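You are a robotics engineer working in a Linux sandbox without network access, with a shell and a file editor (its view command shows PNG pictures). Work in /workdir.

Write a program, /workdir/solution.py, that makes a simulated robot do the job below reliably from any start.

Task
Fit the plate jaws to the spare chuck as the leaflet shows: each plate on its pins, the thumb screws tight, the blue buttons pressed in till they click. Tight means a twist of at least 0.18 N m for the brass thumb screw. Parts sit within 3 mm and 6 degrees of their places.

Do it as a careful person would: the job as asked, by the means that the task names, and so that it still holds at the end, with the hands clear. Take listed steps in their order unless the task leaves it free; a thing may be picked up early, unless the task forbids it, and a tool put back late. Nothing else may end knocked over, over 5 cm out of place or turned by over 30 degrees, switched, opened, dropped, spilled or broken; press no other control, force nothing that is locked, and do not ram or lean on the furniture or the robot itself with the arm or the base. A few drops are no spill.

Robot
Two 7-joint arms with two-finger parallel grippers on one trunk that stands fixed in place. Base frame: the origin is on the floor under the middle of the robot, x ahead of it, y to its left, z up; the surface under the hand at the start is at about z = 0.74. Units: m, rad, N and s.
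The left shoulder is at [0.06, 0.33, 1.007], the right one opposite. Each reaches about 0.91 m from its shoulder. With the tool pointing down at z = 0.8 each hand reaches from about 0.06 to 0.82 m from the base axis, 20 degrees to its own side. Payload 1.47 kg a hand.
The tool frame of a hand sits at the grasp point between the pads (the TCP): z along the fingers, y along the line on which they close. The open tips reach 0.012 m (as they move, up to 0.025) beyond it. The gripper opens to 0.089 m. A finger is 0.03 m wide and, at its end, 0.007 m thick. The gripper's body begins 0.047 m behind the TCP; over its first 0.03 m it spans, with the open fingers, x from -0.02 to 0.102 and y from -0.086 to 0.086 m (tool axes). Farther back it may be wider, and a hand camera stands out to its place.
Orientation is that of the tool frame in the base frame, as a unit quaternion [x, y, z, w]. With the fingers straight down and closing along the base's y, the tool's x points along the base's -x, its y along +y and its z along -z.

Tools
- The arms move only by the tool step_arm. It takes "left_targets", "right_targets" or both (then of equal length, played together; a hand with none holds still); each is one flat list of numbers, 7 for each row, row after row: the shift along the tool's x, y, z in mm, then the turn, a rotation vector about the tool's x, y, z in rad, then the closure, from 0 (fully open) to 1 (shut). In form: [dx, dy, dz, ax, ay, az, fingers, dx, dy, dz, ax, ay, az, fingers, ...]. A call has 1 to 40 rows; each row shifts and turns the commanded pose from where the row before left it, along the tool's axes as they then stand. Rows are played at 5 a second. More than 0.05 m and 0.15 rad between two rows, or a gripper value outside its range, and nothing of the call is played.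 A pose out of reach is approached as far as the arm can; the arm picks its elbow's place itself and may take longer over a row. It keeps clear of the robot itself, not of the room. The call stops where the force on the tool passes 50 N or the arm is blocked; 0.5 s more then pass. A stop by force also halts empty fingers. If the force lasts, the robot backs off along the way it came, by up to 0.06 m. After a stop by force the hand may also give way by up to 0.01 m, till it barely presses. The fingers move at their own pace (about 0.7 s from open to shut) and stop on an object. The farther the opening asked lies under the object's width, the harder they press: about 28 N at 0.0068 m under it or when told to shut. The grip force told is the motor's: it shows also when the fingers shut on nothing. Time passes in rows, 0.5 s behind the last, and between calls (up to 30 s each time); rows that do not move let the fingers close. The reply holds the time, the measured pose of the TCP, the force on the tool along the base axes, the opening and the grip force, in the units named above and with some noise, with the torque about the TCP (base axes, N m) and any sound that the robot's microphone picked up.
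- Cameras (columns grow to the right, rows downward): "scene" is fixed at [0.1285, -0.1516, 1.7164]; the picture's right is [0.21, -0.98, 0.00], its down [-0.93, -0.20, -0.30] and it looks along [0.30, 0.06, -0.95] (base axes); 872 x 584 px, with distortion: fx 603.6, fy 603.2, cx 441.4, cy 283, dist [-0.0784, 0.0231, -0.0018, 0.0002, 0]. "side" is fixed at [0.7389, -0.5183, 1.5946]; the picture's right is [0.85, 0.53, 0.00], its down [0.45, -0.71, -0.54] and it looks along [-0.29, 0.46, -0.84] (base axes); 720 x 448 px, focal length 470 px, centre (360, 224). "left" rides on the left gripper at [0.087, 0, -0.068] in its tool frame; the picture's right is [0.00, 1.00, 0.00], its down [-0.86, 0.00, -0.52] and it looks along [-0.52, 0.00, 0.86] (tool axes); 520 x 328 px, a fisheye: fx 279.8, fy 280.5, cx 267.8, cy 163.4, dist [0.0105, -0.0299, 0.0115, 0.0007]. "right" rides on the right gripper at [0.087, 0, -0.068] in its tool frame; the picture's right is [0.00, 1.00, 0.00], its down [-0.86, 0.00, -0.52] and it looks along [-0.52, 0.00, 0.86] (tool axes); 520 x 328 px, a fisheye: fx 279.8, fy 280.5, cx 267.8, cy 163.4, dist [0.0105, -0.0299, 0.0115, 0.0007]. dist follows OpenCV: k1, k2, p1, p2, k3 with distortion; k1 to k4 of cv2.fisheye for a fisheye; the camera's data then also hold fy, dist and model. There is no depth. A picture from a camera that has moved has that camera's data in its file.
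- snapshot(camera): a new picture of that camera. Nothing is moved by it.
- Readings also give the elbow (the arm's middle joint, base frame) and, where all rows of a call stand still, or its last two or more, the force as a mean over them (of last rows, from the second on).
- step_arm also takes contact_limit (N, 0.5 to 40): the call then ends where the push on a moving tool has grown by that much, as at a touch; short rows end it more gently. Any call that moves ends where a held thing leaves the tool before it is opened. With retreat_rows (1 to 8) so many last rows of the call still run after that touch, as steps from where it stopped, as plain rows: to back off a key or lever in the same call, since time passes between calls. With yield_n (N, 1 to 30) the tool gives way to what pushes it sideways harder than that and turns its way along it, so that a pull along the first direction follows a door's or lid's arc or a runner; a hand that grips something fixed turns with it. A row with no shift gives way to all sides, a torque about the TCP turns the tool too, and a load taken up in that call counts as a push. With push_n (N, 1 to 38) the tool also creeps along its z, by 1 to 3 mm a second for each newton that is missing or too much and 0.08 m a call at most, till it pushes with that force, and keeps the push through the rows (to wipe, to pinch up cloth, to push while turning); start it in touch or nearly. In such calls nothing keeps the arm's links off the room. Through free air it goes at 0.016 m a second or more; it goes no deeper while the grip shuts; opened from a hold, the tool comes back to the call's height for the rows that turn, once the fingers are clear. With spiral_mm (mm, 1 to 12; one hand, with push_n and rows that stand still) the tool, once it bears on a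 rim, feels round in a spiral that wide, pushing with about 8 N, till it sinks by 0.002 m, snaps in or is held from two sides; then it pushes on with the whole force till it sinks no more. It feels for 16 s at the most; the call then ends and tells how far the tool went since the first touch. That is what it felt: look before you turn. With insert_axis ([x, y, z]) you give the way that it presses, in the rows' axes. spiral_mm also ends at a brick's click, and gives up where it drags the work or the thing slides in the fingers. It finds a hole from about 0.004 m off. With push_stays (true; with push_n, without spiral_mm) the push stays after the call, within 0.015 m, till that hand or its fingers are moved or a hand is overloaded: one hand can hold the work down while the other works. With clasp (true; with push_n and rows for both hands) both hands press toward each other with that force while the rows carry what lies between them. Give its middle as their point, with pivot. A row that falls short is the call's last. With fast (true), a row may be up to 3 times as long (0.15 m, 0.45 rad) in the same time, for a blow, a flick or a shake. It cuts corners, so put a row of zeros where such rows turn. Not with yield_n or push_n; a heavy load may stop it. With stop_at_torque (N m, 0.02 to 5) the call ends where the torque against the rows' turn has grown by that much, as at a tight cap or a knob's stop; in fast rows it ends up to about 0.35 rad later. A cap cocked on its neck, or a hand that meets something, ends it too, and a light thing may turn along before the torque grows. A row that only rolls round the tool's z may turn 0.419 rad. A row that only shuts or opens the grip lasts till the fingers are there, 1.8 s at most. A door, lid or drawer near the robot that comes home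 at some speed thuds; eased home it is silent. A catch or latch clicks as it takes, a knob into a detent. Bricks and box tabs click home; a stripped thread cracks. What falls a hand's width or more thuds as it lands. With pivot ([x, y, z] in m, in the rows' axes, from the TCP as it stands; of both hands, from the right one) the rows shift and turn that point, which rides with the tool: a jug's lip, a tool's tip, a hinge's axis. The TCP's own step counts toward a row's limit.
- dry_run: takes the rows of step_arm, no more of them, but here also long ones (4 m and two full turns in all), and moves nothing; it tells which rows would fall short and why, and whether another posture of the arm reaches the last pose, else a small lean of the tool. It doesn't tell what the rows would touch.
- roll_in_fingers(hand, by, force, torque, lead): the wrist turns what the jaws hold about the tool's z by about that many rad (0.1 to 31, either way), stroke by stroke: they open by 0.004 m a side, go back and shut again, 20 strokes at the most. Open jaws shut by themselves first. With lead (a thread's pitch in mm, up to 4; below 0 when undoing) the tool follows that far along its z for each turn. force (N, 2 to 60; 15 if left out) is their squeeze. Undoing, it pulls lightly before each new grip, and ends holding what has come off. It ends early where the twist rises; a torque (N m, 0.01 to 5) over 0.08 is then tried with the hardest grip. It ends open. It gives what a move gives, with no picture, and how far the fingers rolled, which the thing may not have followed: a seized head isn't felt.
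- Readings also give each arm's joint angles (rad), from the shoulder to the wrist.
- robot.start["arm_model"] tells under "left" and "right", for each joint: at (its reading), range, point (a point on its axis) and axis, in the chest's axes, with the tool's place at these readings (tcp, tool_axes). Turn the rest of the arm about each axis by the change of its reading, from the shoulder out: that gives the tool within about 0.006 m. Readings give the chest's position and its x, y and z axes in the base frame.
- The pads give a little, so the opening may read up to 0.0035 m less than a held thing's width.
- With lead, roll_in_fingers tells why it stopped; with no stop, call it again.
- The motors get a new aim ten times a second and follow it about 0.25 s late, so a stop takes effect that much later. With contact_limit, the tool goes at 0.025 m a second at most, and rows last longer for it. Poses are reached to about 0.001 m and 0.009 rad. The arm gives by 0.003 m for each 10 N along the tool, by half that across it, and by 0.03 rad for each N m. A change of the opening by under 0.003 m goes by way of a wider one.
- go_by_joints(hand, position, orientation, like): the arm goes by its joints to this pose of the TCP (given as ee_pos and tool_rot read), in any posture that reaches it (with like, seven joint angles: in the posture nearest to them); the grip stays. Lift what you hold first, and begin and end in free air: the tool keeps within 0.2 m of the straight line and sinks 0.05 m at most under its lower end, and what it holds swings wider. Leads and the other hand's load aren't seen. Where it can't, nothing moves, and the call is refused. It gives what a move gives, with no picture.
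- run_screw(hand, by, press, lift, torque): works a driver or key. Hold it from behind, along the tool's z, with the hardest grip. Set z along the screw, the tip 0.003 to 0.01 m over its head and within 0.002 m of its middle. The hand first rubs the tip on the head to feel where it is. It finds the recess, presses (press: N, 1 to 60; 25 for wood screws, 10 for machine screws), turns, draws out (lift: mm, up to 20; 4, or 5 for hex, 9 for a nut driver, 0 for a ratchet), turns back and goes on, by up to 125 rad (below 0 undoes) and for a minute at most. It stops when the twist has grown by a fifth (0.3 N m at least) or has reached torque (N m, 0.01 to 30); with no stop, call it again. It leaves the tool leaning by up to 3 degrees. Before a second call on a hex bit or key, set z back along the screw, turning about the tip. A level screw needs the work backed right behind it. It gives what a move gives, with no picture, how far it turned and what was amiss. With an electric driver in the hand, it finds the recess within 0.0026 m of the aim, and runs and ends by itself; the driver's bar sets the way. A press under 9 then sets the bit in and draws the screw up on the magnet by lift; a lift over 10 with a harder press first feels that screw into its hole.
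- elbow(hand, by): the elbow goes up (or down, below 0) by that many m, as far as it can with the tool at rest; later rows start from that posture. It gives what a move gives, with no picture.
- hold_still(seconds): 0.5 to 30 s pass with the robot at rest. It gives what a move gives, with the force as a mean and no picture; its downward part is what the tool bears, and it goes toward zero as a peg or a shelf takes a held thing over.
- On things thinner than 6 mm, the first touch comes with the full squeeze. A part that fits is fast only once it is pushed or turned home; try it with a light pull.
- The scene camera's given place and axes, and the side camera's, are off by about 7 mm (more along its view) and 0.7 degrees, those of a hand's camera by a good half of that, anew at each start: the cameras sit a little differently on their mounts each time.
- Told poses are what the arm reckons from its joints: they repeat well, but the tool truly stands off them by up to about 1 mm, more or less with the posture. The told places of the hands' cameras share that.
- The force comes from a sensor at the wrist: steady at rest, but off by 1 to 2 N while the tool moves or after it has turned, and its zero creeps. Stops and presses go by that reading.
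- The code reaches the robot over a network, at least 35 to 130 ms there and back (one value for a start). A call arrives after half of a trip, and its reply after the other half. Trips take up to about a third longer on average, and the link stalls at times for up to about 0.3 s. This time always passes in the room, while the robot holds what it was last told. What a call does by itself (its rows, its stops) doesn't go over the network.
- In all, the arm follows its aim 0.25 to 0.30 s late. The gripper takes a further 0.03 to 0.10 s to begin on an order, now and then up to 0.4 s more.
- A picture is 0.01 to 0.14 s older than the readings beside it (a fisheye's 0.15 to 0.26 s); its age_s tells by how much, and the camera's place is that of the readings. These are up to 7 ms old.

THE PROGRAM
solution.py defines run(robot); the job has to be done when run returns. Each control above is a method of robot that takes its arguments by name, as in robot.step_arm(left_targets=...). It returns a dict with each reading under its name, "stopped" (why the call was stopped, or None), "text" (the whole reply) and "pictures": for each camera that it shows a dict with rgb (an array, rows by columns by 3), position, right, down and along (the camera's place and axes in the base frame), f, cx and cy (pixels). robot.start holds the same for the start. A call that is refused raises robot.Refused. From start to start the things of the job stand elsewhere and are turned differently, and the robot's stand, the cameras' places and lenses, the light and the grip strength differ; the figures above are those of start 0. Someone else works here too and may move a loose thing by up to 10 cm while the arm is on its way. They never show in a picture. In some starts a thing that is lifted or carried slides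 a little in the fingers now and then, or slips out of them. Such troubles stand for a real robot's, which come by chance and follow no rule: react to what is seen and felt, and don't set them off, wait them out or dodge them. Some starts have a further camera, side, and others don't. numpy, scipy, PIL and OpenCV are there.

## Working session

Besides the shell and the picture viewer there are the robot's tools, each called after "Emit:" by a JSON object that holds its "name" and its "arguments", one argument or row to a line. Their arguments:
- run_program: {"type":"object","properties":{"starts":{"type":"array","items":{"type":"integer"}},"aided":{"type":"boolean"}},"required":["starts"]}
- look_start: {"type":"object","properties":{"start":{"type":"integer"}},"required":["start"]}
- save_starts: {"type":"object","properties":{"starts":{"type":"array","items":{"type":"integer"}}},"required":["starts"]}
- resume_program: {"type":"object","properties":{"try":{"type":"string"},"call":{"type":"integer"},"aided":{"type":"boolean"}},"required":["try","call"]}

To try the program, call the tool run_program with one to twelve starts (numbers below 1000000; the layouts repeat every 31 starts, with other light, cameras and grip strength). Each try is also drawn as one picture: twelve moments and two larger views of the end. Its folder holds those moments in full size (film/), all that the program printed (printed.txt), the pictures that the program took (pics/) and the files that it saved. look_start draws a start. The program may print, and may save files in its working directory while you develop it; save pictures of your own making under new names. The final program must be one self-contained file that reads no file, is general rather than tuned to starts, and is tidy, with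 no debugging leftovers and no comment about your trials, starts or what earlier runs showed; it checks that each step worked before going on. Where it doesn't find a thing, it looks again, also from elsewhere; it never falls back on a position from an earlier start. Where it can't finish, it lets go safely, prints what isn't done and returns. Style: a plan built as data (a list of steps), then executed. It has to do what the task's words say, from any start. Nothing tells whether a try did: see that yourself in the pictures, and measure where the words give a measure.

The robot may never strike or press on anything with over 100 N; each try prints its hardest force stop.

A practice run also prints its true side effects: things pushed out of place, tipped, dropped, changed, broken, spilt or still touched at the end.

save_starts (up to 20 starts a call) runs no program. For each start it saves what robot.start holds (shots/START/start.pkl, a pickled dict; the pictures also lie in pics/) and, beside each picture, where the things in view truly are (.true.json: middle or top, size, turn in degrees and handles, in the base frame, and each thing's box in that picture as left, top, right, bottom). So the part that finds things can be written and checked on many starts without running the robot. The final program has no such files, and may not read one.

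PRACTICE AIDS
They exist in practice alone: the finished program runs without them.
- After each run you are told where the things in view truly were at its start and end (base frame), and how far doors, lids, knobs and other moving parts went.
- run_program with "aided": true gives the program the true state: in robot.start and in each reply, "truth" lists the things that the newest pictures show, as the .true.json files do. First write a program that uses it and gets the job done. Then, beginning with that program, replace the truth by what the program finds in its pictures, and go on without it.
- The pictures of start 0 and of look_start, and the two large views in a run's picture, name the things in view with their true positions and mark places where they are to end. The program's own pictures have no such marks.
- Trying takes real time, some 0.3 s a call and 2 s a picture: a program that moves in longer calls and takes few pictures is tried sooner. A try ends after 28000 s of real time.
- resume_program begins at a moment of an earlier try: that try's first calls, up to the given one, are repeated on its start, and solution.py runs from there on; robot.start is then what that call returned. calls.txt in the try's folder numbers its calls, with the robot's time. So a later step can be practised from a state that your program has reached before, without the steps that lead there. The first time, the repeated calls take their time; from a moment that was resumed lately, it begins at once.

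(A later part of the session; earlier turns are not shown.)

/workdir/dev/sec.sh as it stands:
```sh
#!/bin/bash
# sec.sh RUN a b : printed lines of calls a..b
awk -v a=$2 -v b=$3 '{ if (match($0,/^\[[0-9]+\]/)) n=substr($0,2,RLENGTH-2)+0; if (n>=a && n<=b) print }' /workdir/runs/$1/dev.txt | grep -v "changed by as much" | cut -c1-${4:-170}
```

```bash
cd /workdir && sed -n 1,270p src/i_skills.py
```

```text
# ---------------------------------------------------------------- the work

HOVER = 50 * MM
# Where to try for a hole or for the pins, in a plate's frame; a miss towards the chuck's middle is the more harmless one.
PECKS = np.c_[np.vstack([np.zeros((2, 2)), circle(6) * -1.2, circle(12) * -2.3]) - [0.4, 0], np.zeros(20)] * MM
# How deep the tip of a screw or a button is in its socket.
SET_IN, RUN_DOWN, SCREWED_HOME, CLICKED_HOME = in_mm(10.5, 15.3, 16.5, 8)
STROKE, SCREW_PITCH, TIGHT = 5.0, 1 * MM, 0.2


class Fitter(Bench):
    """The steps of the job. Each checks its own result and raises Trouble if that is not right."""

    def __init__(self, robot):
        super().__init__(robot)
        self.taken = None
        self.judged = []

    # ---- taking and letting go

    def grasp(self, arm, thing, grip, width):
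        """Close in on a thing from over it and grip it."""
        self.forget(thing)
        if arm.feel(grip, 5) > 3.5 * MM:
            arm.failed.append(grip)
            raise Trouble("the hand met something on its way down")
        arm.set_gap(0)
        if not width - 4.5 * MM < arm.gap < width + 3 * MM:
            arm.failed.append(grip)
            raise Trouble(f"the fingers closed to {arm.gap / MM:.0f} mm, not {width / MM:.0f} mm")

    def lift(self, arm, load):
        """Lift what the fingers hold; from under a plate's edge it is first drawn out."""
        grip, terrain = arm.pose, self.terrain()
        outwards = unit((grip - self.chuck)[:3, 3] * [1, 1, 0])
        ways = [shifted(grip, 9 * MM * UP + out * outwards) for out in np.arange(0, 60, 4) * MM]
        free = next((T for T in ways if not terrain.overhangs(apply(T, load))), ways[0])
        for goal in ([] if free is ways[0] else [ways[0], free]) + [shifted(free, 11 * MM * UP)]:
            if arm.feel(goal, 10) > 5 * MM:
                arm.failed.append(grip)
                raise Trouble("the thing did not come up")
        self.taken = shifted(free, -9 * MM * UP), load

    def check_hold(self, arm, width):
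        if arm.gap < width - 5 * MM:
            raise Trouble("the thing has slipped out of the fingers")

    def release(self, arm, gap):
        self.taken = None
        arm.set_gap(gap)
        arm.fly(shifted(arm.pose, HOVER * way_out(arm.pose)), stride=15 * MM)

    def let_go(self):
        """Set down what the hand still holds where it was taken, open the fingers and rise."""
        arm = self.working
        arm.play()
        if self.taken and arm.gap > 2 * MM:
            (grip, load), self.taken = self.taken, None
            if arm.feel(shifted(arm.pose, 20 * MM * UP), 10) < 5 * MM:
                self.travel(arm, shifted(grip, 20 * MM * UP), load)
                arm.feel(grip, 4)
        self.taken = None
        if arm.closure == 1:
            arm.set_gap(arm.gap + FINGER_PLAY)
        if arm.pose[2, 3] < PLATE_TOP + HOVER:
            arm.fly(shifted(arm.pose, HOVER * way_out(arm.pose)), stride=15 * MM)

    def recover(self):
        """After a trouble: let go, and see how things now stand."""
        place = self.working.pose[:3, 3]
        self.let_go()
        if self.calibrated:
            if np.linalg.norm((place - self.chuck[:3, 3])[:2]) < 0.16:
                self.inspect()
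            self.search(place)

    # ---- moving screws and buttons

    def seize(self, move):
        """Grip a move's part where it now shows; gives the part in the tool's frame."""
        arm, part = move.arm, move.part
        arm.set_gap(move.width + FINGER_PLAY, now=False)
        self.travel(arm, shifted(move.grip, HOVER * way_out(move.grip)))
        seen = borne_out([arm.look()], part)
        if seen is None:
            self.forget(part)
            raise Trouble(f"the {part.kind.name} is no longer as it was")
        grip = shifted(move.grip, seen.centre - part.centre)
        self.grasp(arm, part, grip, move.width)
        held = part.moved(inverse(move.grip))
        held.centre += (inverse(arm.pose) @ grip)[:3, 3] * [1, 0, 1]
        return held

    def carry(self, move):
        """Take a part and bring it to the move's target, where it is still held."""
        arm, held = move.arm, self.seize(move)
        if in_same_hole(move.part, move.target):
            return
        load = held.slices().reshape(-1, 3)
        self.lift(arm, load)
        found = best_hold(np.zeros((1, 1)), -Router.MOST, Grips(arm, self.terrain(), move.target, Holds.only(held, move.width)))
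        if found is None:
            raise Trouble(f"the {held.kind.name} cannot be put down as it is held")
        self.travel(arm, shifted(found[1], 28 * MM * UP), load)
        self.check_hold(arm, move.width)
        if move.target.lean > 45 * DEG:
            arm.feel(shifted(found[1], -MM * UP), 3)
        elif move.target.kind is SCREW and move.target.centre[2] > PLATE_TOP:
            self.ease_in(arm, held, move.target)
        else:
            self.insert(arm, held, move.target)
        self.check_hold(arm, move.width)

    def in_hand(self, view, held):
        """How the part lies in the fingers, as the hand's camera shows it."""
        seen, share = refine([view], held.moved(view.tool), held=True, firm=(0.5, 0.5, 15))
        seen = seen.moved(inverse(view.tool))
        return Part(held.kind, seen.centre, unit(seen.axis * [1, 0, 1])) if share > 0.25 else held

    def line_up(self, arm, held, target):
        """By sight: the part in the tool's frame, and the tool's pose that stands its tip on the mouth of the target's hole."""
        holes, view = self.terrain().holes, arm.look()
        hole = holes[np.linalg.norm(holes[:, :2] - target.centre[:2], axis=1).argmin()]
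        held = self.in_hand(view, held)
        kept, pixels = view.match(hole[None], 4 * MM)
        mouth = view.hit(pixels[0], hole[2]) if len(kept) else hole[:3]
        axis = arm.pose[:3, :3] @ held.axis
        R = turn(unit(np.cross(axis, -UP)) * angle_between(axis, -UP)) @ arm.pose[:3, :3]
        return held, pose(mouth - R @ held.at(held.kind.tip), R)

    def insert(self, arm, held, target):
        """Set the held part's tip into the hole under it; if it lands on the rim, feel round for the hole."""
        for peck in PECKS[1:8:2]:
            held, touching = self.line_up(arm, held, target)
            depth = (apply(touching, held.centre) - target.centre)[2]
            touching = shifted(touching, peck - PECKS[0])
            arm.fly(shifted(touching, 6 * MM * UP), stride=12 * MM)
            if arm.feel(shifted(touching, -depth * UP), 3) > 0.5 * depth and not arm.heard("snap"):
                arm.play(rest=2, push_n=8, spiral_mm=3.5, insert_axis=held.axis.tolist())
            if (touching - arm.pose)[2, 3] > 0.5 * depth or arm.heard("snap") or arm.gap < 2 * MM:
                return
            if arm.feel(shifted(touching, 20 * MM * UP), 6) > 5 * MM:
                return
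        raise Trouble(f"the {held.kind.name} does not find its hole")

    def ease_in(self, arm, held, target):
        """Find a loose plate's hole with light pecks, and lower the screw only so far that it can drop onto its thread.

        Feeling round, or meeting the thread with the screw still held, would shake the other plates off their jaws.
        """
        outwards = turn(np.arctan2(*(target.centre - self.chuck[:3, 3])[1::-1]) * UP)
        for attempt, peck in enumerate(PECKS @ outwards.T):
            if attempt % 8 == 0:
                self.check_hold(arm, 2 * SCREW.radius)
                held, touching = self.line_up(arm, held, target)
            arm.fly(shifted(touching, peck + 2.5 * MM * UP), stride=10 * MM)
            if arm.feel(shifted(touching, peck - 5 * MM * UP), 3, MM) < 2.2 * MM:
                arm.feel(shifted(arm.pose, -2 * MM * outwards[:, 0]), 1.5, 0.4 * MM)
                arm.feel(shifted(arm.pose, (touching[2, 3] - 7 * MM - arm.pose[2, 3]) * UP), 3, MM)
                return
            if attempt % 8 == 7:
                arm.fly(shifted(touching, 20 * MM * UP), stride=10 * MM)
        raise Trouble("the thumb screw does not find its hole")

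    def set_aside(self, move):
        """Make a move that ends at a stop on the part's way."""
        self.carry(move)
        self.release(move.arm, move.width + FINGER_PLAY)
        rest = move.rest
        if rest.lean < 45 * DEG:
            rest = Part(rest.kind, rest.at(0.4 * (rest.kind.tip - rest.kind.shoulder)), rest.axis)
            self.parts[:0] = [rest] if borne_out([move.arm.look()], rest) else []
        self.search(rest.centre)

    def move_aside(self, parts):
        """The first move that takes one of these parts to a free place in the racks, or None."""
        for part in parts:
            in_the_air = standing(part.kind, self.chuck[:3, 3] + 140 * MM * UP, 0)
            move = Router(self.arms, self.terrain([part]), in_the_air).route(part, direct=False)
            if move and np.linalg.norm(move.rest.centre - part.centre) > 10 * MM:
                return move
        return None

    def make_ready(self):
        """Stand in the racks all parts that could not be taken straight to a socket once the plates are on."""
        goals = {SCREW: self.fitted(Socket("right", 0), SET_IN), BUTTON: self.fitted(Socket("right", 3), CLICKED_HOME)}
        self.parts.sort(key=lambda part: -round(part.lean))
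        for _ in range(40):
            part = next((part for part in self.parts if part not in self.judged), None)
            if part is None:
                return
            goal, later, move = goals[part.kind], self.terrain(self.parts + self.plates, JAWS), None
            if later.overhangs(part.slices().reshape(-1, 3)) or not Router(self.arms, later, goal).move(part, goal, Router.EASY):
                move = self.move_aside([part])
            if move:
                self.set_aside(move)
            else:
                self.judged.append(part)

    def choose(self, goal):
        """The next move that brings a part nearer to this hole, or else frees one."""
        if not self.loose(goal.kind):
            self.search()
        parts = sorted(self.loose(goal.kind), key=lambda part: np.linalg.norm(part.centre - goal.centre))
        if not parts:
            raise Trouble(f"no {goal.kind.name} is to be seen")
        routers = []
        for part in parts:
            routers.append(Router(self.arms, self.terrain([part]), goal))
            move = routers[-1].move(part, goal, Router.MOST if in_same_hole(part, goal) else Router.EASY)
            if move:
                return move
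        moves = [move for router, part in zip(routers, parts) if (move := router.route(part))]
        if moves:
            return min(moves, key=lambda move: move.risk)
        move = self.move_aside(other for other in self.parts
                               if any(0 < np.linalg.norm(other.centre - part.centre) < 70 * MM for part in parts))
        if move is None:
            self.forget(parts[0])
            raise Trouble(f"no {goal.kind.name} can be gripped where it lies")
        return move

    def bring(self, goal):
        """Bring a part into its hole; gives the arm, which still holds it."""
        for _ in range(8):
            move = self.choose(goal)
            if move.target is goal:
                self.carry(move)
                return move.arm
            self.set_aside(move)
        raise Trouble(f"the {goal.kind.name} gets no nearer to its hole")

    # ---- fitting screws and buttons

    def see_fitted(self, arm, socket, depth):
        """Note a part as fitted if the hand's camera shows it in its socket."""
        view = arm.look()
        self.locate_chuck(view)
        self.depths.pop(socket, None)
        if not borne_out([view], self.fitted(socket, depth)):
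            raise Trouble(f"the {socket.kind.name} does not show in its place")
        self.depths[socket] = depth

    def press_button(self, socket):
        arm = self.bring(self.fitted(socket, CLICKED_HOME))
        for attempt, push in enumerate((10, 18, 18)):
            if not arm.heard("snap"):
                if attempt:
                    # Let go for a moment, so that a button that is held askew can right itself in its hole.
                    arm.play([closure_for(2 * BUTTON.radius + FINGER_PLAY), 1.0])
                arm.feel(shifted(arm.pose, -12 * MM * UP), push, 2 * MM)
        if not arm.heard("snap") and arm.feel(shifted(arm.pose, 6 * MM * UP), 3, MM) < 3 * MM:
            raise Trouble("the button did not click")
        self.release(arm, 2 * BUTTON.radius + FINGER_PLAY)
        self.see_fitted(arm, socket, CLICKED_HOME)

    def set_screw(self, socket):
        if not self.inspect():
            raise Trouble("something on the chuck is out of place")
        arm = self.bring(self.fitted(socket, SET_IN))
        self.release(arm, 2 * SCREW.radius + FINGER_PLAY)
        self.see_fitted(arm, socket, SET_IN)

    def straddle(self, socket):
        """Put open fingers round the head of a screw in its socket; gives the arm and its poses through one stroke."""
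        def start(arm):
            place = self.fitted(socket, SCREWED_HOME).at(4.5 * MM - tip_reach(2 * SCREW.radius))
            return pose(place, hand_turn(arm.bearing(place) + STROKE / 2))

        arm = next((arm for arm in self.hands() if arm.reaches(start(arm)) and arm.reaches(shifted(start(arm), HOVER * UP))), None)
```

```bash
cd /workdir && sed -n 271,510p src/i_skills.py; cat src/j_plan.py
```

```text
        if arm is None:
            raise Trouble("no hand reaches the screw")
        arm.set_gap(2 * SCREW.radius + FINGER_PLAY, now=False)
        self.travel(arm, shifted(start(arm), HOVER * UP))
        self.see_fitted(arm, socket, self.depths[socket])
        if arm.feel(start(arm), 5) > 3 * MM:
            raise Trouble("the hand met something on its way to the screw")
        return arm, [arm.aim @ pose(1.2 * SCREW_PITCH * angle / (2 * np.pi) * UP, turn(angle * UP))
                     for angle in np.linspace(0, STROKE, 13)]

    def twist(self, arm, steps):
        if arm.play(steps, rest=0)["stopped"]:
            raise Trouble(f"the turning was {arm.reply['stopped']}")
        self.check_hold(arm, 2 * SCREW.radius)

    def run_down(self, socket):
        """Turn a screw most of its way in, so that it keeps its plate on the jaw while the others are tightened."""
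        arm, stroke = self.straddle(socket)
        opening, back = 2 * SCREW.radius + FINGER_PLAY, []
        for _ in range(6):
            self.twist(arm, [*back, 1.0, *stroke[1:]])
            back = [closure_for(opening), *stroke[-2::-1], None]
        self.release(arm, opening)
        self.see_fitted(arm, socket, RUN_DOWN)

    def tighten(self, socket):
        """Turn a screw until it resists a slow trial turn with the full twist, then finish with a brisk turn."""
        arm, stroke = self.straddle(socket)
        opening, back = 2 * SCREW.radius + FINGER_PLAY, []
        trial = [stroke[0] @ pose(R=turn(angle * UP)) for angle in (0.1, 0.2, 0.3, 0.4)]
        for _ in range(9):
            self.twist(arm, [*back, 1.0])
            if "torque" in (arm.play(trial, rest=0, stop_at_torque=TIGHT)["stopped"] or ""):
                self.twist(arm, [arm.aim @ pose(R=turn(0.41 * row * UP)) for row in range(1, 6)])
                self.release(arm, opening)
                return self.see_fitted(arm, socket, SCREWED_HOME)
            self.twist(arm, [stroke[1], *stroke[2:]])
            back = [closure_for(opening), *stroke[-2::-1], None]
        raise Trouble("the screw does not get tight")

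    # ---- moving and fitting plates

    def choose_plate(self, plates, grips, seat=None):
        """The arm, the plate and the grip with the most room, of those that can go on to the seat if one is given; or None."""
        choices = []
        for plate in plates:
            terrain = self.terrain([plate])
            rooms = room_score(terrain.clearance(shifted(plate @ grips, MM * UP), hand_points(PLATE_WIDTH, PLATE_OPENING)[1]))
            costs = awkwardness(grips) - rooms + np.linalg.norm(middle_of(plate) - self.chuck[:3, 3]) - 30 * plate[2, 3]
            for arm in self.arms:
                choices += zip(costs + 2 * (arm is self.right) + 4 * arm.distrust(plate @ grips), repeat((arm, plate, terrain)), grips)
        for cost, (arm, plate, terrain), grip in sorted(choices, key=lambda choice: choice[0]):
            if cost < np.inf and all(arm.can_work_at(T @ grip, terrain) for T in (plate, seat) if T is not None):
                return arm, plate, grip
        return None

    def take_plate(self, arm, plate, grip):
        """Grip a plate where it now shows and lift it; gives whether it has its top side up."""
        arm.set_gap(PLATE_OPENING, now=False)
        self.travel(arm, shifted(plate @ grip, HOVER * way_out(plate @ grip)))
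        view = arm.look()
        seen = fit_plate([view], plate, 5 * MM, firm=1)
        if seen is None:
            self.forget(plate)
            raise Trouble("the plate is no longer where it was")
        self.grasp(arm, plate, seen @ grip, PLATE_WIDTH)
        self.lift(arm, plate_load(grip))
        return shows_top(view, seen)

    def rest_plate(self, arm, grip):
        """Lay the held plate on a free pair of rests."""
        terrain, load = self.terrain(), plate_load(grip)
        body = np.vstack([load, hand_points(PLATE_WIDTH, PLATE_OPENING)[1]])
        rooms = terrain.clearance(shifted(PLATE_RESTS @ grip, 4 * MM * UP), body)
        rest = next((PLATE_RESTS[k] for k in np.argsort(-rooms, kind="stable")
                     if rooms[k] and arm.can_work_at(PLATE_RESTS[k] @ grip, terrain)), None)
        if rest is None:
            raise Trouble("no rest is free for the plate")
        self.travel(arm, shifted(rest @ grip, 20 * MM * UP), load)
        arm.feel(shifted(rest @ grip, -MM * UP), 4)
        self.check_hold(arm, PLATE_WIDTH)
        self.release(arm, PLATE_OPENING)
        self.plates.insert(0, rest)

    def meeting(self, grip):
        """Where the left hand can hold a plate's end up to the right one: its pose, and the other's before and in the roll."""
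        terrain, body = self.terrain(), hand_points(PLATE_THICKNESS, PLATE_OPENING)[1]
        end = middle_of(inverse(grip)) + [-40 * MM - tip_reach(PLATE_THICKNESS), 0, PLATE_THICKNESS / 2]
        pinch = pose(end, np.roll(np.eye(3), 1, axis=0))
        steps = np.array([pinch @ pose(-HOVER * UP), *(pinch @ pose(R=turn(angle * UP)) for angle in np.linspace(0, -np.pi, 13))])
        for z, y, x, yaw in product((0.125, 0.155), (0.2, 0.15), (0.0, -0.07, 0.07), (70, 60, 80)):
            T = pose([x, y, z], hand_turn(yaw * DEG, -70 * DEG))
            if (terrain.clearance(shifted(T, -10 * MM * UP)[None], np.vstack([body, plate_load(grip)])).all()
                    and self.left.can_work_at(T, terrain) and all(self.right.can_work_at(step, terrain) for step in T @ steps)):
                return T, T @ steps
        raise Trouble("the hands have no place to turn the plate over")

    def turn_over(self, grip):
        """The right hand takes the left one's plate by its end, rolls it over and gives it back; gives the new grip."""
        left, right = self.left, self.right
        holding, (waiting, pinch, *roll) = self.meeting(grip)
        self.travel(left, holding, plate_load(grip))
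        right.set_gap(40 * MM, now=False)
        self.go_over(right, waiting)
        try:
            self.grasp(right, None, pinch, PLATE_THICKNESS)
            left.set_gap(FULL_GAP)
            left.fly(holding @ pose(-HOVER * UP), stride=15 * MM)
            right.play(right.board @ roll)
            self.check_hold(right, PLATE_THICKNESS)
            self.grasp(left, None, holding @ pose(-MM * UP), PLATE_WIDTH)
        finally:
            right.set_gap(40 * MM)
            right.move(right.pose @ pose(-HOVER * UP), stride=15 * MM)
            self.go_over(right, PARKING["right"])
        return pose([2 * PLATE_MIDDLE, 0, MM], turn(np.pi * UP)) @ grip

    def drag(self, plate, shifts):
        """Press the shut fingers on a plate and slide it, by the first of these shifts for which the hand has room."""
        terrain, body = self.terrain([plate]), hand_points(0, 0)[1]
        presses = np.array([pose(apply(plate, [PLATE_MIDDLE, y, 0]), hand_turn(yaw * DEG, tilt * DEG))
                            @ pose([PAD_HALF_WIDTH * (tilt > 0), 0, -tip_reach(0)])
                            for y, tilt, yaw in product(in_mm(0, 20, -20, 40, -40), (0, 25), range(0, 360, 45))])
        for shift in shifts:
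            rooms = np.min([terrain.clearance(shifted(presses, share * shift + 5 * MM * UP), body) for share in (0, 0.5, 1)], axis=0)
            for press, arm in product(presses[rooms > 2 * MM], self.hands()):
                if not arm.distrust(press) and all(arm.can_work_at(T, terrain) for T in (press, shifted(press, shift))):
                    arm.set_gap(0, now=False)
                    self.travel(arm, shifted(press, 25 * MM * UP))
                    self.forget(plate)
                    arm.feel(shifted(press, -10 * MM * UP), 4)
                    arm.move(shifted(arm.pose, shift), stride=4 * MM, push_n=9, insert_axis=(-arm.pose[2, :3]).tolist())
                    arm.move(shifted(arm.pose, HOVER * UP), stride=15 * MM)
                    self.search(middle_of(plate) + shift)
                    return True
        return False

    def make_room(self, plate):
        """For a plate that cannot be gripped: move a small part away, slide the plate, or take another off its jaw again."""
        outline, floor = apply(plate, PLATE_OUTLINE), Terrain(self.ground.heights)
        if move := self.move_aside(part for part in self.parts if np.linalg.norm(outline - part.centre, axis=1).min() < 35 * MM):
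            return self.set_aside(move)
        floor.add_chuck(self.chuck, jaws=())
        for other in self.plates:
            if other is not plate:
                floor.add_plate(other)
        ways = slides(plate, self.arms, self.terrain([plate]), floor)[:16]
        if self.drag(plate, [shift for shift, good in ways if good]):
            return None
        for jaw in sorted(self.seated, key=lambda jaw: np.linalg.norm(self.seat(jaw)[:3, 3] - middle_of(plate) - [0, 0.03, 0])):
            if Socket(jaw, 0) not in self.depths:
                self.seated.remove(jaw)
                self.plates.insert(0, self.seat(jaw))
                if choice := self.choose_plate(self.plates[:1], PLAIN_GRIPS):
                    self.take_plate(*choice)
                    self.rest_plate(choice[0], choice[2])
                raise Trouble(f"the {jaw} plate had to come off again to make room")
        if not self.drag(plate, [shift for shift, _ in ways]):
            raise Trouble("a plate can neither be gripped nor slid")

    def fit_jaw_plate(self, jaw):
        """Bring a plate onto a jaw. One that has fallen near the chuck comes first: it is freed and turned over as needed."""
        for _ in range(14):
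            if not self.plates:
                self.search()
            plates = [plate for plate in self.plates if np.linalg.norm((middle_of(plate) - self.chuck[:3, 3])[:2]) < 0.145] or self.plates
            if not plates:
                raise Trouble("no plate is to be seen")
            plain = self.choose_plate(plates, PLAIN_GRIPS, self.seat(jaw)) or self.choose_plate(plates, PLAIN_GRIPS)
            if choice := plain or self.choose_plate(plates, PLATE_GRIPS):
                arm, plate, grip = choice
                ready = self.take_plate(arm, plate, grip)
                if plain and not ready and arm is self.left:
                    grip, ready = self.turn_over(grip), True
                if plain and ready and arm.can_work_at(self.seat(jaw) @ grip, self.terrain()):
                    return self.seat_plate(arm, grip, jaw)
                self.rest_plate(arm, grip)
            else:
                self.make_room(plates[0])
        raise Trouble("the plate gets no nearer to its jaw")

    def seat_plate(self, arm, grip, jaw):
        """Carry the held plate low to the chuck's side, so that it passes over no other plate, and set it on its pins."""
        seat, load = self.seat(jaw), plate_load(grip)
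        beside = self.chuck[:3, 3] + 0.15 * unit(np.round(seat[:3, 0]) + [0, 1.01, 0])
        if arm.pose[1, 3] > 0.12:
            self.go_over(arm, pose(beside + 70 * MM * UP, (seat @ grip)[:3, :3]), load, down=False)
        self.travel(arm, shifted(seat @ grip, 28 * MM * UP), load)
        seated = self.set_on_pins(arm, inverse(grip), seat)
        # The plate's weight lies over the jaw's end. Pushed outwards, it wedges on its pins and stays.
        arm.move(shifted(seated, 2.5 * MM * seat[:3, 0] + 1.5 * MM * UP))
        arm.move(shifted(seated, 2.5 * MM * seat[:3, 0] - 1.5 * MM * UP))
        arm.set_gap(PLATE_WIDTH + 4 * MM)
        self.release(arm, PLATE_WIDTH + 13 * MM)
        self.seated.add(jaw)
        if not self.sits_well(arm.look(), jaw) and not self.inspect():
            raise Trouble("a plate does not sit on its pins")

    def set_on_pins(self, arm, held, seat):
        """Line the held plate up by sight and lower it, until it goes down over its pins; gives the tool's pose there."""
        for attempt, peck in enumerate(np.vstack([PECKS[:1], PECKS[:14]]) @ seat[:3, :3].T):
            self.check_hold(arm, PLATE_WIDTH)
            view = arm.look()
            register(view, self.chuck_holes())
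            seen = next((seen for within in (4 * MM, 9 * MM)
                         if (seen := fit_plate([view], view.tool @ held, within)) is not None), None)
            if seen is None:
                raise Trouble("the plate has shifted too far in the fingers")
            held = inverse(view.tool) @ seen
            seated = shifted(seat, peck) @ inverse(seen) @ arm.pose
            arm.fly(shifted(seated, 10 * MM * UP), stride=10 * MM)
            if attempt:
                arm.feel(shifted(seated, -5 * MM * UP), 12, 2 * MM)
                if arm.pose[2, 3] - seated[2, 3] < 0.5 * PIN_HEIGHT:
                    return pose([*arm.pose[:2, 3], seated[2, 3]], arm.pose[:3, :3])
                arm.fly(shifted(seated, 10 * MM * UP), stride=10 * MM)
        raise Trouble("the plate does not go onto its pins")

    # ---- the end

    def check_all(self):
        if not self.inspect():
            raise Trouble("something on the chuck is out of place")

    def withdraw(self):
        self.working.set_gap(FULL_GAP, now=False)
        self.travel(self.working, PARKING[self.working.side])


def in_same_hole(part, other):
    return max(part.lean, other.lean) < 20 * DEG and np.linalg.norm((part.centre - other.centre) * [1, 1, 0.4]) < 5 * MM


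# ---------------------------------------------------------------- the plan

@dataclass
class Step:
    """A step is done once its action has run through; if it has a test, for as long as that holds."""
    name: str
    action: Callable
    test: Callable = None
    tries: int = 8
    ran: bool = False

    def is_done(self):
        return self.test() if self.test else self.ran


def make_plan(fitter):
    """The leaflet's steps in its order, after the looking and the laying ready."""
    def plate_step(jaw):
        return Step(f"set a plate on the pins of the {jaw} jaw", partial(fitter.fit_jaw_plate, jaw), lambda: jaw in fitter.seated)

    def part_step(name, action, socket, depth, tries=8):
        return Step(f"{name} the {socket.jaw} plate", partial(action, socket), lambda: fitter.depths.get(socket, 0) >= depth, tries)

    screws = [Socket(jaw, 0) for jaw in JAWS]
    buttons = [Socket(jaw, index) for jaw in ("far", "right", "left", "near") for index in (3, 4)]
    return [
        Step("find the board", fitter.find_the_board, tries=1),
        Step("find the plates, screws and buttons", fitter.survey, tries=3),
        Step("stand awkward screws and buttons in the racks", fitter.make_ready, tries=12),
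        *(plate_step(jaw) for jaw in JAWS),
        *(part_step("set a thumb screw into", fitter.set_screw, socket, SET_IN) for socket in screws),
        *(part_step("run down the thumb screw of", fitter.run_down, socket, RUN_DOWN, tries=4) for socket in screws),
        *(part_step("tighten the thumb screw of", fitter.tighten, socket, SCREWED_HOME, tries=3) for socket in screws),
        *(part_step(f"press button {socket.index - 2} into", fitter.press_button, socket, CLICKED_HOME) for socket in buttons),
        Step("look the work over", fitter.check_all, tries=4),
        Step("take the hands clear", fitter.withdraw, tries=2),
    ]


def attempt(name, action, robot):
    try:
        action()
        return True
    except (Trouble, robot.Refused) as trouble:
        print(f"{name}: {trouble}")
        return False


def run(robot):
    fitter = Fitter(robot)
    plan = make_plan(fitter)
    while (open_steps := [step for step in plan if not step.is_done()]) and open_steps[0].tries:
        step = open_steps[0]
        step.tries -= 1
        step.ran = attempt(step.name, step.action, robot)
        if step.ran:
            print("Done:", step.name)
        else:
            attempt("look again", fitter.recover, robot)
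    if open_steps:
        attempt("let go", fitter.let_go, robot)
        attempt("take the hands clear", fitter.withdraw, robot)
        print("Not done:", *(step.name for step in open_steps), sep="\n  ")
```

```bash
cd /workdir && cat dev/full.py dev/x5.py dev/t31.py dev/brief.sh dev/ed.py; cat dev/rec.py
```

```text
# ---- development logging
import functools
REC=None
def P(*a): print('[%d]'%(len(REC.log)-1),*a,flush=True)
def pd(p): return '%s%s lean %d h %d'%(p.kind.name[:2],(p.centre*1e3).round(1),p.lean/DEG,np.arctan2(p.axis[1],p.axis[0])/DEG)
def md(m):
    hold=m.part.moved(inverse(m.grip))
    return '%s | %s w%.0f risk %.1f bend %d x %.0f d %.1f yaw %d tilt %d roll %d -> %s'%(pd(m.part),m.arm.side,m.width*1e3,m.risk,round(np.arctan2(hold.axis[0],hold.axis[2])/DEG),hold.centre[0]*1e3,(tip_reach(m.width)-hold.centre[2])*1e3,hand_yaw(m.grip)/DEG,np.arcsin(m.grip[2,0])/DEG,np.arcsin(m.grip[2,1])/DEG,pd(m.target))
def patch(cls,name):
    def deco(f):
        old=getattr(cls,name); setattr(cls,name,lambda *a,**k:f(old,*a,**k))
    return deco
def note(kind,*a): REC.extra.setdefault('ev',[]).append((len(REC.log)-1,kind,*a))
def pp(p): return (p.kind.name,p.centre.copy(),p.axis.copy())
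@patch(Arm,'look')
def _(old,arm):
    v=old(arm); note('view',arm.side,v.camera.copy(),v.tool.copy(),v.gap,v.wood.copy(),arm.board.copy()); return v
@patch(Arm,'feel')
def _(old,arm,goal,force,*a):
    d=old(arm,goal,force,*a); P('    feel %.0fN left %.1f F'%(force,d*1e3),arm.force,'gap %.1f'%(arm.gap*1e3)); return d
@patch(Fitter,'carry')
def _(old,f,m):
    P('  carry',md(m),'t',m.arm.reply['t']); note('carry',pp(m.part),m.grip,m.width,pp(m.target),m.arm.side); return old(f,m)
@patch(Fitter,'grasp')
def _(old,f,arm,*a):
    try: return old(f,arm,*a)
    finally: P('    grasp gap %.1f force %.1f stray %.1f'%(arm.gap*1e3,arm.reading('gripper_force'),arm.stray))
@patch(Bench,'straighten')
def _(old,f,arm):
    q,t=arm.stray,arm.reply['t']; old(f,arm); P('      straighten %s %.1f -> %.1f  %.1fs'%(arm.side,q,arm.stray,arm.reply['t']-t))
@patch(Bench,'locate_chuck')
def _(old,f,view,*a,**k):
    c=f.chuck; old(f,view,*a,**k); note('chuck',f.chuck.copy())
    P('    chuck','NOT LOCATED' if c is f.chuck else '%s yaw %.2f'%(f.chuck[:2,3]*1e3,turn_vector(f.chuck[:3,:3])[2]/DEG))
_refine=refine; LAST=[None]
def refine(views,part,held=False,**o):
    r=_refine(views,part,held,**o); LAST[0]=r; return r
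_borne_out=borne_out
def borne_out(views,part,*a):
    r=_borne_out(views,part,*a); s,share=LAST[0]
    if not STOCK[0]: note('confirm',pp(part),pp(s),share)
    if not STOCK[0] and not (INSPECT[0] and r): P('    confirm',part.kind.name[:2],'ok' if r else 'NO','share %.2f'%share,'shift',(s.centre-part.centre)*1e3,'ang %.1f'%(angle_between(s.axis,part.axis)/DEG))
    return r
INSPECT=[False]
@patch(Bench,'inspect')
def _(old,f):
    INSPECT[0]=True
    try: r=old(f)
    finally: INSPECT[0]=False
    P('  inspect',r); return r
@patch(Fitter,'in_hand')
def _(old,f,view,held,*a):
    r=old(f,view,held,*a); s,share=LAST[0]; note('in_hand',pp(held),pp(r),share)
    P('    in hand share %.2f'%share,'shift',(r.centre-held.centre)*1e3,'ang %.1f'%(angle_between(r.axis,held.axis)/DEG),'tip',(r.at(r.kind.tip)-held.at(r.kind.tip))*1e3); return r
@patch(Bench,'take_stock')
def _(old,f,views):
    before=list(f.parts); t=time.process_time(); STOCK[0]=True; old(f,views); STOCK[0]=False
    P('  stock: %d views, %d plates, %d screws, %d buttons, %.1fs'%(len(views),len(f.plates),len(f.loose(SCREW)),len(f.loose(BUTTON)),time.process_time()-t))
    for p in f.parts:
        if all(np.linalg.norm(p.centre-q.centre)>0.003 for q in before): print('        new',pd(p))
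    for p in before:
        if p not in f.parts: print('        gone',pd(p))
    for p in f.plates:
        if middle_of(p)[1]<0.135 or p[2,2]<0.998: print('        plate',ppl(p))
    note('stock',[pp(p) for p in f.parts],list(f.plates))
    if 'ground' not in REC.extra: REC.extra['ground']=(f.ground.heights*1e3).astype(np.uint8) if f.ground.heights.max()<0.255 else f.ground.heights.astype(np.float16)
    for a in f.arms: REC.extra[a.side[0].upper()+'b']=a.board; REC.extra[a.side[0].upper()+'m']=a.mount
_fit_plate=fit_plate
def fit_plate(views,guess,*a,**k):
    r=_fit_plate(views,guess,*a,**k)
    if len(views)==1 and not STOCK[0]:
        note('plate',guess,r)
        if r is None: P('    plate None')
        elif not INSPECT[0] or np.linalg.norm(turn_vector((inverse(guess)@r)[:3,:3]))>0.03: d=inverse(guess)@r; P('    plate off',d[:3,3]*1e3,turn_vector(d[:3,:3])/DEG)
    return r
STOCK=[False]
def true_plates():
    r=next((r for n,k,r in REC.log[::-1] if 'truth' in r),None)
    if r is None: return ''
    T=r['truth']; T=T['things'] if isinstance(T,dict) else T; B=REC.extra['Lb'][:3,3]
    return ' | '.join('%s t%s y%s'%(((np.array(t['centre'])-B)*1e3).round(),t.get('tilt'),t['yaw']) for t in T if 'plate' in t['name'] and (t.get('tilt') or t['centre'][1]-B[1]<0.14))
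def ppl(T): return '%s tilt %.0f yaw %.0f'%((middle_of(T)*1e3).round(),np.arccos(min(T[2,2],1))/DEG,np.arctan2(T[1,0],T[0,0])/DEG)
@patch(Fitter,'take_plate')
def _(old,f,arm,plate,grip):
    P('  take plate',arm.side,ppl(plate),'offset %.0f tilt %.0f'%(grip[1,3]*1e3,np.arcsin(grip[2,0])/DEG),'yaw %.0f'%(hand_yaw(plate@grip)/DEG),'t',arm.reply['t']); r=old(f,arm,plate,grip)
    if not r: P('    FLIPPED')
    return r
for _n in ('rest_plate','turn_over','make_room','seat_plate'):
    def _mk(n):
        @patch(Fitter,n)
        def _(old,f,*a):
            P('  '+n,ppl(a[0]) if n=='make_room' else '','t %.0f'%simt())
            try: return old(f,*a)
            finally: P('    true',true_plates())
    _mk(_n)
@patch(Fitter,'drag')
def _(old,f,plate,shifts):
    P('  drag',[(s[:2]*1e3).round() for s in shifts[:3]]); return old(f,plate,shifts)
MAX_TROUBLES,MAX_T=6,2200
class Stop(Exception): pass
TROUBLES=[]
def simt(): return next(r['t'] for n,k,r in REC.log[::-1] if 't' in r)
_attempt=attempt
def attempt(name,action,robot):
    if len(TROUBLES)>=MAX_TROUBLES or simt()>MAX_T: raise Stop()
    try: action(); P('OK' ,name,'t %.0f'%simt()); return True
    except (Trouble,robot.Refused) as e: P('TROUBLE',name+':',e,'t %.0f'%simt()); TROUBLES.append('[%d] %s: %s'%(len(REC.log)-1,name,e)); return False
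_print=print
def print(*a,**k):
    if a and a[0]=='Done:': return
    if a and a[0]=='Not done:': a=a[:3]; TROUBLES.append('NOT DONE')
    _print(*a,**k,file=OUT) if OUT else _print(*a,**k)
OUT=None
_run=run
def logged(robot):
    global REC,OUT
    REC=robot; OUT=open('dev.txt','w')
    try: _run(robot); end='FINISHED'
    except Stop: end='STOPPED'
    finally: OUT.close(); OUT=None
    print(*TROUBLES,sep='\n'); print(end,'sim t',simt(),'cpu %.0f'%time.process_time())
run=recorded(logged)

# test fixture: open the fingers at a chosen place of one plate's way
KEYS={5: [0.423, 0.03], 11: [0.323, 0.13], 15: [0.323, 0.18], 28: [0.423, 0.18], 30: [0.373, 0.18], 14: [0.523, 0.13]}
CASES={5:('far',(6,0,18)),11:('near',(6,0,18)),15:('left',(8,0,18)),23:('right',(8,0,18)),28:('far',(30,50,25)),30:('right',(-130,10,25)),1:('near',(30,-50,25)),14:('right',(8,0,18))}

def which():
    T=REC.start['truth']; T=T['things'] if isinstance(T,dict) else T
    cs=np.array([t['centre'][:2] for t in T if 'plate' in t['name']])
    return min(KEYS,key=lambda n:np.linalg.norm(cs-KEYS[n],axis=1).min())
DROPPED=[]
@patch(Fitter,'set_on_pins')
def _(old,f,arm,held,seat):
    jaw,at=CASES[which()]
    if not DROPPED and np.linalg.norm(seat[:3,3]-f.seat(jaw)[:3,3])<0.01:
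        DROPPED.append(1); arm.fly(seat@pose(np.array(at)*MM)@inverse(held)); arm.set_gap(75*MM); arm.play(rest=3); arm.set_gap(0)
        P('DROPPED',which(),jaw,at,true_plates()); raise Trouble('test drop')
    return old(f,arm,held,seat)
_make_plan=make_plan
def make_plan(f):
    p=_make_plan(f); return p[:7]+p[-2:]
MAX_TROUBLES,MAX_T=7,900
import sys; sys.path.insert(0,'dev')
from rep import *
import time, lib
class Did(Exception): pass
def setup(run,g,seated):
    log,ex=getlog(run); V=event_views(log,ex); f=bench_of(log,ex)
    f.ground.lift(bare_board().heights)
    st=[e for e in ex['ev'] if e[1]=='stock' and e[0]<=g[-1]+12][-1]
    f.parts=[Part(SCREW if n.startswith('th') else BUTTON,c,a) for n,c,a in st[2]]
    f.seated=set(seated); views=[V[i] for i in g]
    for v in views: register(v,RACK_HOLES)
    f.take_stock(views)
    return f
if __name__=='__main__':
  ims=[]
  for run,g,seated in (('034_start38',(132,134,136,138),['right']),('034_start0',(234,236,238),[]),('034_start5',(159,161,163),['right','left','far']),('034_start1',(232,234,236),['right','left','near'])):
    f=setup(run,g,seated)
    for plate in f.plates:
        if np.linalg.norm(middle_of(plate)[:2])>0.145: continue
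        t=time.time(); c=f.choose_plate([plate],PLATE_GRIPS)
        print(run,middle_of(plate)*1e3,'grip',c and (c[0].side,c[2][1,3],np.arcsin(c[2][2,0])/DEG),'%.1fs'%(time.time()-t))
        terrain,floor=f.terrain([plate]),Terrain(f.ground.heights); floor.add_chuck(f.chuck,jaws=())
        for o in f.plates:
            if o is not plate: floor.add_plate(o)
        t=time.time(); S=slides(plate,f.arms,terrain,floor); print([g for _,g in S[:3]]); S=[s for s,_ in S]; print('   slides',len(S),[ (s[:2]*1e3).round() for s in S[:3]],'%.1fs'%(time.time()-t))
        flat=pose([*middle_of(plate)[:2],0.022],turn(np.arctan2(plate[1,0],plate[0,0])*UP))@pose([-PLATE_MIDDLE,0,0])
        keep=list(f.plates)
        for s in S[:3]:
            q=shifted(flat,s); f.plates=[q if p is plate else p for p in keep]; c=f.choose_plate([q],PLATE_GRIPS); print('      after',c and (c[0].side,c[2][1,3],round(np.arcsin(c[2][2,0])/DEG)))
        f.plates=keep
        h=f.terrain().heights[170:560,440:900]; im=cv2.applyColorMap(np.clip(h*2800,0,255).astype(np.uint8),cv2.COLORMAP_TURBO)[...,::-1].copy()
        if S: cv2.polylines(im,[(Terrain.cells(apply(shifted(flat,S[0]),PLATE_OUTLINE))-[170,440])[:,::-1].copy()],True,(255,255,255))
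        ims.append(im[::-1,::-1])
    for arm,helper in (f.arms[::-1],):
        t=time.time()
        try: T,steps=f.meeting(PLAIN_GRIPS[0]); print('   meeting',arm.side,T[:3,3],round(hand_yaw(T)/DEG),arm.posture(T),helper.posture(steps[1]),helper.posture(steps[-1]),'%.1fs'%(time.time()-t))
        except Trouble as e: print('   ',arm.side,e,'%.1fs'%(time.time()-t))
  save('a',grid(ims,3))
#!/bin/bash
# brief.sh RUN a b : the main lines only
/workdir/dev/sec.sh $1 $2 $3 ${4:-150} | grep -v "straighten\|    feel\|confirm .. ok\|plate off\|grasp gap\|   chuck \[\|in hand share\|row [0-9]* .*grown\|^ *gone\|stock:\|stopped at a touch\|push on the tool"
def sub(path, old, new, count=1):
    path='/workdir/src/'+path if '/' not in path else path
    s=open(path).read()
    assert s.count(old)>=1, (path, old[:70])
    open(path,'w').write(s.replace(old,new,count))
def between(path, a, b, new):
    """replace from the line that starts with a up to (not including) b"""
    path='/workdir/src/'+path if '/' not in path else path
    s=open(path).read(); i=s.index(a); j=s.index(b,i+1) if b else len(s)
    open(path,'w').write(s[:i]+new+s[j:])
import pickle, time, traceback
np.set_printoptions(precision=2, suppress=True, linewidth=200)
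class Rec:
    def __init__(s, robot):
        s.r=robot; s.start=robot.start; s.Refused=robot.Refused; s.log=[('start',{},robot.start)]; s.t0=time.time(); s.extra={}
    def __getattr__(s, name):
        def f(**k):
            r=getattr(s.r,name)(**k); s.log.append((name,k,r))
            if r.get('stopped') or r.get('heard'): print('[%d]       %s %s'%(len(s.log)-1,(r.get('stopped') or '').replace('stopped in ','').split('; the comm')[0][:90],'HEARD '+r['heard'] if r.get('heard') else ''))
            return r
        return f
    def dump(s):
        pickle.dump((s.log,s.extra),open('log.pkl','wb'))
        print('calls',len(s.log),'real',round(time.time()-s.t0))
def recorded(fn):
    def run(robot):
        r=Rec(robot)
        try: fn(r)
        except Exception: print(traceback.format_exc())
        finally: r.dump()
    return run
def show(a,tag=''):
    T=a.pose
    print('[%d] %-10s p'%(len(a.robot.log)-1,tag),T[:3,3]*1e3,'yaw %.2f'%(hand_yaw(T[:3,:3])/DEG),'lean',T[:2,2]/DEG,'F',a.force,'T',a.reading('ft_torque'),'gap %.1f'%(a.gap*1e3),'t',a.reply.get('t'))
```

```bash
cd /workdir && for s in 15 28; do echo == $s; dev/brief.sh 036_start$s 0 999 170 | grep -v "  new " | sed -n 1,70p; done; cat dev/rep.py
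```

```text
== 15
[2] OK find the board t 6
[39] OK find the plates, screws and buttons t 60
[39]   carry bu[  2.3 -92.1  29.1] lean 0 h -180 | right w20 risk 9.3 bend -10 x -4 d 5.5 yaw 90 tilt 10 roll 0 -> bu[ -99.6 -187.1   36.8] lean 0 h -180 t 37.6
[52]       row 2 (right hand): it sank and bears again, or is held from two sides 
[55]   carry bu[ 150.5 -175.7   28.8] lean 0 h -180 | right w20 risk 14.5 bend 30 x 16 d -3.5 yaw 0 tilt -29 roll 0 -> bu[ -47.6 -135.1   36.8] lean 0 h -180 t 97.6
[67] OK stand awkward screws and buttons in the racks t 118
[67]   take plate left [-62. 144.  30.] tilt 0 yaw -90 offset 0 tilt 0 yaw 0 t 72.1
[75]   seat_plate  t 134
[88]     true [  1. -68.  77.] t1 y-90.0
[88] OK set a plate on the pins of the right jaw t 151
[88]   take plate left [ 86. 144.  30.] tilt 0 yaw -90 offset 0 tilt 0 yaw 0 t 150.8
[95]   seat_plate  t 163
[101] DROPPED 15 left (8, 0, 18) [  1. -68.  77.] t1 y-90.0 | [  3. 103.  21.] t172 y-88.0
[101]     true [  1. -68.  77.] t1 y-90.0 | [  3. 103.  21.] t172 y-88.0
[101] TROUBLE set a plate on the pins of the left jaw: test drop t 175
[106]   inspect True
        plate [  3. 101.  26.] tilt 7 yaw -88
[114] OK look again t 199
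[114]   make_room [  3. 101.  26.] tilt 7 yaw -88 t 199
[114]   drag [array([-66.,  18.]), array([-68.,   0.]), array([-66.,  38.])]
        plate [-38. 109.  28.] tilt 12 yaw -83
[129]     true [ -0. -68.  77.] t1 y-90.0 | [-38. 112.  23.] t168 y-83.0
[129]   take plate left [-38. 109.  28.] tilt 12 yaw -83 offset -20 tilt 20 yaw 7 t 229.8
[139]     FLIPPED
[139]   rest_plate  t 249
[139]     true [ -0. -68.  77.] t1 y-90.0 | [-38. 112.  43.] t169 y-83.0
[139] TROUBLE set a plate on the pins of the left jaw: no rest is free for the plate t 249
[147]   inspect True
        plate [-37. 110.  27.] tilt 11 yaw -83
[153] OK look again t 271
[153]   take plate left [-37. 110.  27.] tilt 11 yaw -83 offset -10 tilt 20 yaw 7 t 271.1
[163]     FLIPPED
[163]   rest_plate  t 290
[163]     true [ -0. -68.  77.] t2 y-90.0 | [-38. 111.  43.] t168 y-83.0
[163] TROUBLE set a plate on the pins of the left jaw: no rest is free for the plate t 290
[171]   inspect True
        plate [-37. 109.  28.] tilt 11 yaw -83
[177] OK look again t 312
[177]   take plate left [-37. 109.  28.] tilt 11 yaw -83 offset -20 tilt 20 yaw 7 t 311.7
[184]     plate None
[184] TROUBLE set a plate on the pins of the left jaw: the plate is no longer where it was t 324
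[188]   inspect True
        plate [ 8. 96. 21.] tilt 0 yaw -41
[194] OK look again t 340
[194]   take plate left [ 8. 96. 21.] tilt 0 yaw -41 offset 10 tilt 0 yaw 49 t 340.3
[203]     FLIPPED
[203]   turn_over  t 357
[215]     true [ -0. -68.  77.] t2 y-90.0 | [ -7. 179. 127.] t71 y160.0
[215]   seat_plate  t 389
[228]     true [ -0. -68.  77.] t2 y-90.0 | [-0. 68. 77.] t0 y90.0
[228] OK set a plate on the pins of the left jaw t 407
[228]   take plate left [ 87. 238.  29.] tilt 3 yaw -90 offset 0 tilt 0 yaw -0 t 406.6
[233]   seat_plate  t 415
[246]     true [68. -0. 77.] t0 y0.0 | [  1. -68.  77.] t2 y-90.0 | [-0. 68. 77.] t1 y90.0
[246] OK set a plate on the pins of the far jaw t 433
[246]   take plate right [-62. 237.  29.] tilt 0 yaw -90 offset 0 tilt 0 yaw -0 t 388.7
[254]   seat_plate  t 452
[267]     true [-68.  -0.  77.] t0 y-180.0 | [68. -0. 77.] t1 y0.0 | [  1. -68.  77.] t3 y-90.0 | [-0. 68. 77.] t1 y90.0
[267] OK set a plate on the pins of the near jaw t 470
[269]   inspect True
[269] OK look the work over t 474
[270] OK take the hands clear t 478
== 28
[2] OK find the board t 6
[33] OK find the plates, screws and buttons t 53
[33]   carry bu[-42.7 -96.1  28.7] lean 0 h -180 | right w20 risk 9.2 bend -10 x -8 d 5.5 yaw 90 tilt 10 roll 0 -> bu[ -47.6 -187.1   36.8] lean 0 h -180 t 35.9
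[46]   carry bu[105.3  29.2  28.8] lean 0 h -180 | right w20 risk 8.7 bend 0 x -8 d 5.5 yaw 30 tilt 0 roll 0 -> bu[  60.4 -150.    46.1] lean 0 h -180 t 84.3
[58] OK stand awkward screws and buttons in the racks t 103
[58]   take plate left [ 86. 145.  30.] tilt 0 yaw -90 offset 0 tilt 0 yaw -0 t 65.7
[66]   seat_plate  t 119
[79]     true [  2. -68.  77.] t1 y-90.0
[79] OK set a plate on the pins of the right jaw t 135
[79]   take plate left [-62. 145.  29.] tilt 0 yaw -90 offset 0 tilt 0 yaw 0 t 135.0
[84]   seat_plate  t 144
[97]     true [ 1. 68. 77.] t1 y90.0 | [  2. -68.  77.] t1 y-90.0
[97] OK set a plate on the pins of the left jaw t 163
[97]   take plate left [ 86. 238.  29.] tilt 0 yaw -90 offset 0 tilt 0 yaw 0 t 162.9
[104]   seat_plate  t 178
[110] DROPPED 28 far (30, 50, 25) [90. 51. 17.] t0 y1.0 | [ 1. 68. 77.] t1 y90.0 | [  2. -68.  77.] t1 y-90.0
[110]     true [90. 51. 17.] t0 y1.0 | [ 1. 68. 77.] t1 y90.0 | [  2. -68.  77.] t1 y-90.0
[110] TROUBLE set a plate on the pins of the far jaw: test drop t 189
[115]   inspect True
        plate [88. 50. 21.] tilt 0 yaw 2
[121] OK look again t 209
[121]   make_room [88. 50. 21.] tilt 0 yaw 2 t 209
[121]   drag [array([ 0., 36.]), array([ 7., 27.])]
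        plate [91. 83. 21.] tilt 0 yaw 2
[132]     true [93. 84. 17.] t0 y2.0 | [ 1. 68. 77.] t1 y90.0 | [  2. -68.  77.] t2 y-90.0
[132]   take plate left [91. 83. 21.] tilt 0 yaw 2 offset 30 tilt 40 yaw -88 t 232.8
[139]   rest_plate  t 246
[139]     true [104.  96.  36.] t0 y1.0 | [ 1. 68. 77.] t1 y90.0 | [  2. -68.  77.] t2 y-90.0
[139] TROUBLE set a plate on the pins of the far jaw: no rest is free for the plate t 246
        plate [103.  95.  27.] tilt 6 yaw 1
[153] OK look again t 274
[153]   take plate left [103.  95.  27.] tilt 6 yaw 1 offset 30 tilt 0 yaw 91 t 274.5
[158]   rest_plate  t 288
[162]     true [ 1. 68. 77.] t1 y90.0 | [  2. -68.  77.] t2 y-90.0
[162]   take plate left [-64. 236.  29.] tilt 0 yaw -90 offset 0 tilt 0 yaw 0 t 297.6
[167]   seat_plate  t 306
[180]     true [69.  1. 77.] t0 y0.0 | [ 1. 68. 77.] t2 y90.0 | [  2. -68.  77.] t2 y-90.0
[180] OK set a plate on the pins of the far jaw t 324
[180]   take plate left [ 86. 145.  30.] tilt 0 yaw -90 offset 10 tilt 0 yaw 0 t 323.6
[185]   seat_plate  t 335
[198]     true [69.  1. 77.] t1 y0.0 | [-67.   0.  77.] t3 y-180.0 | [ 1. 68. 77.] t2 y90.0 | [  2. -68.  77.] t2 y-90.0
[198] OK set a plate on the pins of the near jaw t 352
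[202]   inspect True
[202] OK look the work over t 359
[203] OK take the hands clear t 363
import sys,glob; sys.path[:0]=['dev','.']
from lib import *
from util import *
np.set_printoptions(precision=2, suppress=True, linewidth=200)
def getlog(run):
    return pickle.load(open('/workdir/runs/'+run+'/log.pkl','rb'))
class Fake:
    def __init__(s,start): s.start=start
def views_of(log,arms,want=None):
    out={}
    for i,(n,k,r) in enumerate(log):
        if n=='snapshot':
            if k['camera'] in arms and (want is None or i in want): out[i]=(k['camera'],arms[k['camera']].view_of(r['pictures'][k['camera']]))
        elif 'left_ee_pos' in r:
            for a in arms.values(): a.reply=r
    return out
def arms_of(log,extra=None):
    f=Fake(log[0][2]); arms={s:Arm(f,s) for s in ('left','right')}
    if extra:
        for s,c in (('left','L'),('right','R')):
            if c+'b' in extra: arms[s].board=extra[c+'b']; arms[s].mount=extra[c+'m']
    return arms
def event_views(log,ex):
    """views as the program had them (after calibration), by call number"""
    out={}
    for e in ex['ev']:
        if e[1]=='view':
            i,_,side,cam,tool,gap,wood,board=e
            v=View(log[i][2]['pictures'][side],cam.copy(),tool.copy()); v.gap,v.wood=gap,wood; v.side=side; v.board=board; out[i]=v
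    return out
def bench_of(log,ex):
    f=Fitter(Fake(log[0][2]))
    for a in f.arms:
        c=a.side[0].upper()
        if c+'b' in ex: a.board,a.mount=ex[c+'b'],ex[c+'m']
    if 'ground' in ex: g=ex['ground']; f.ground=Terrain((g/1e3 if g.dtype==np.uint8 else g).astype(np.float32))
    return f
```

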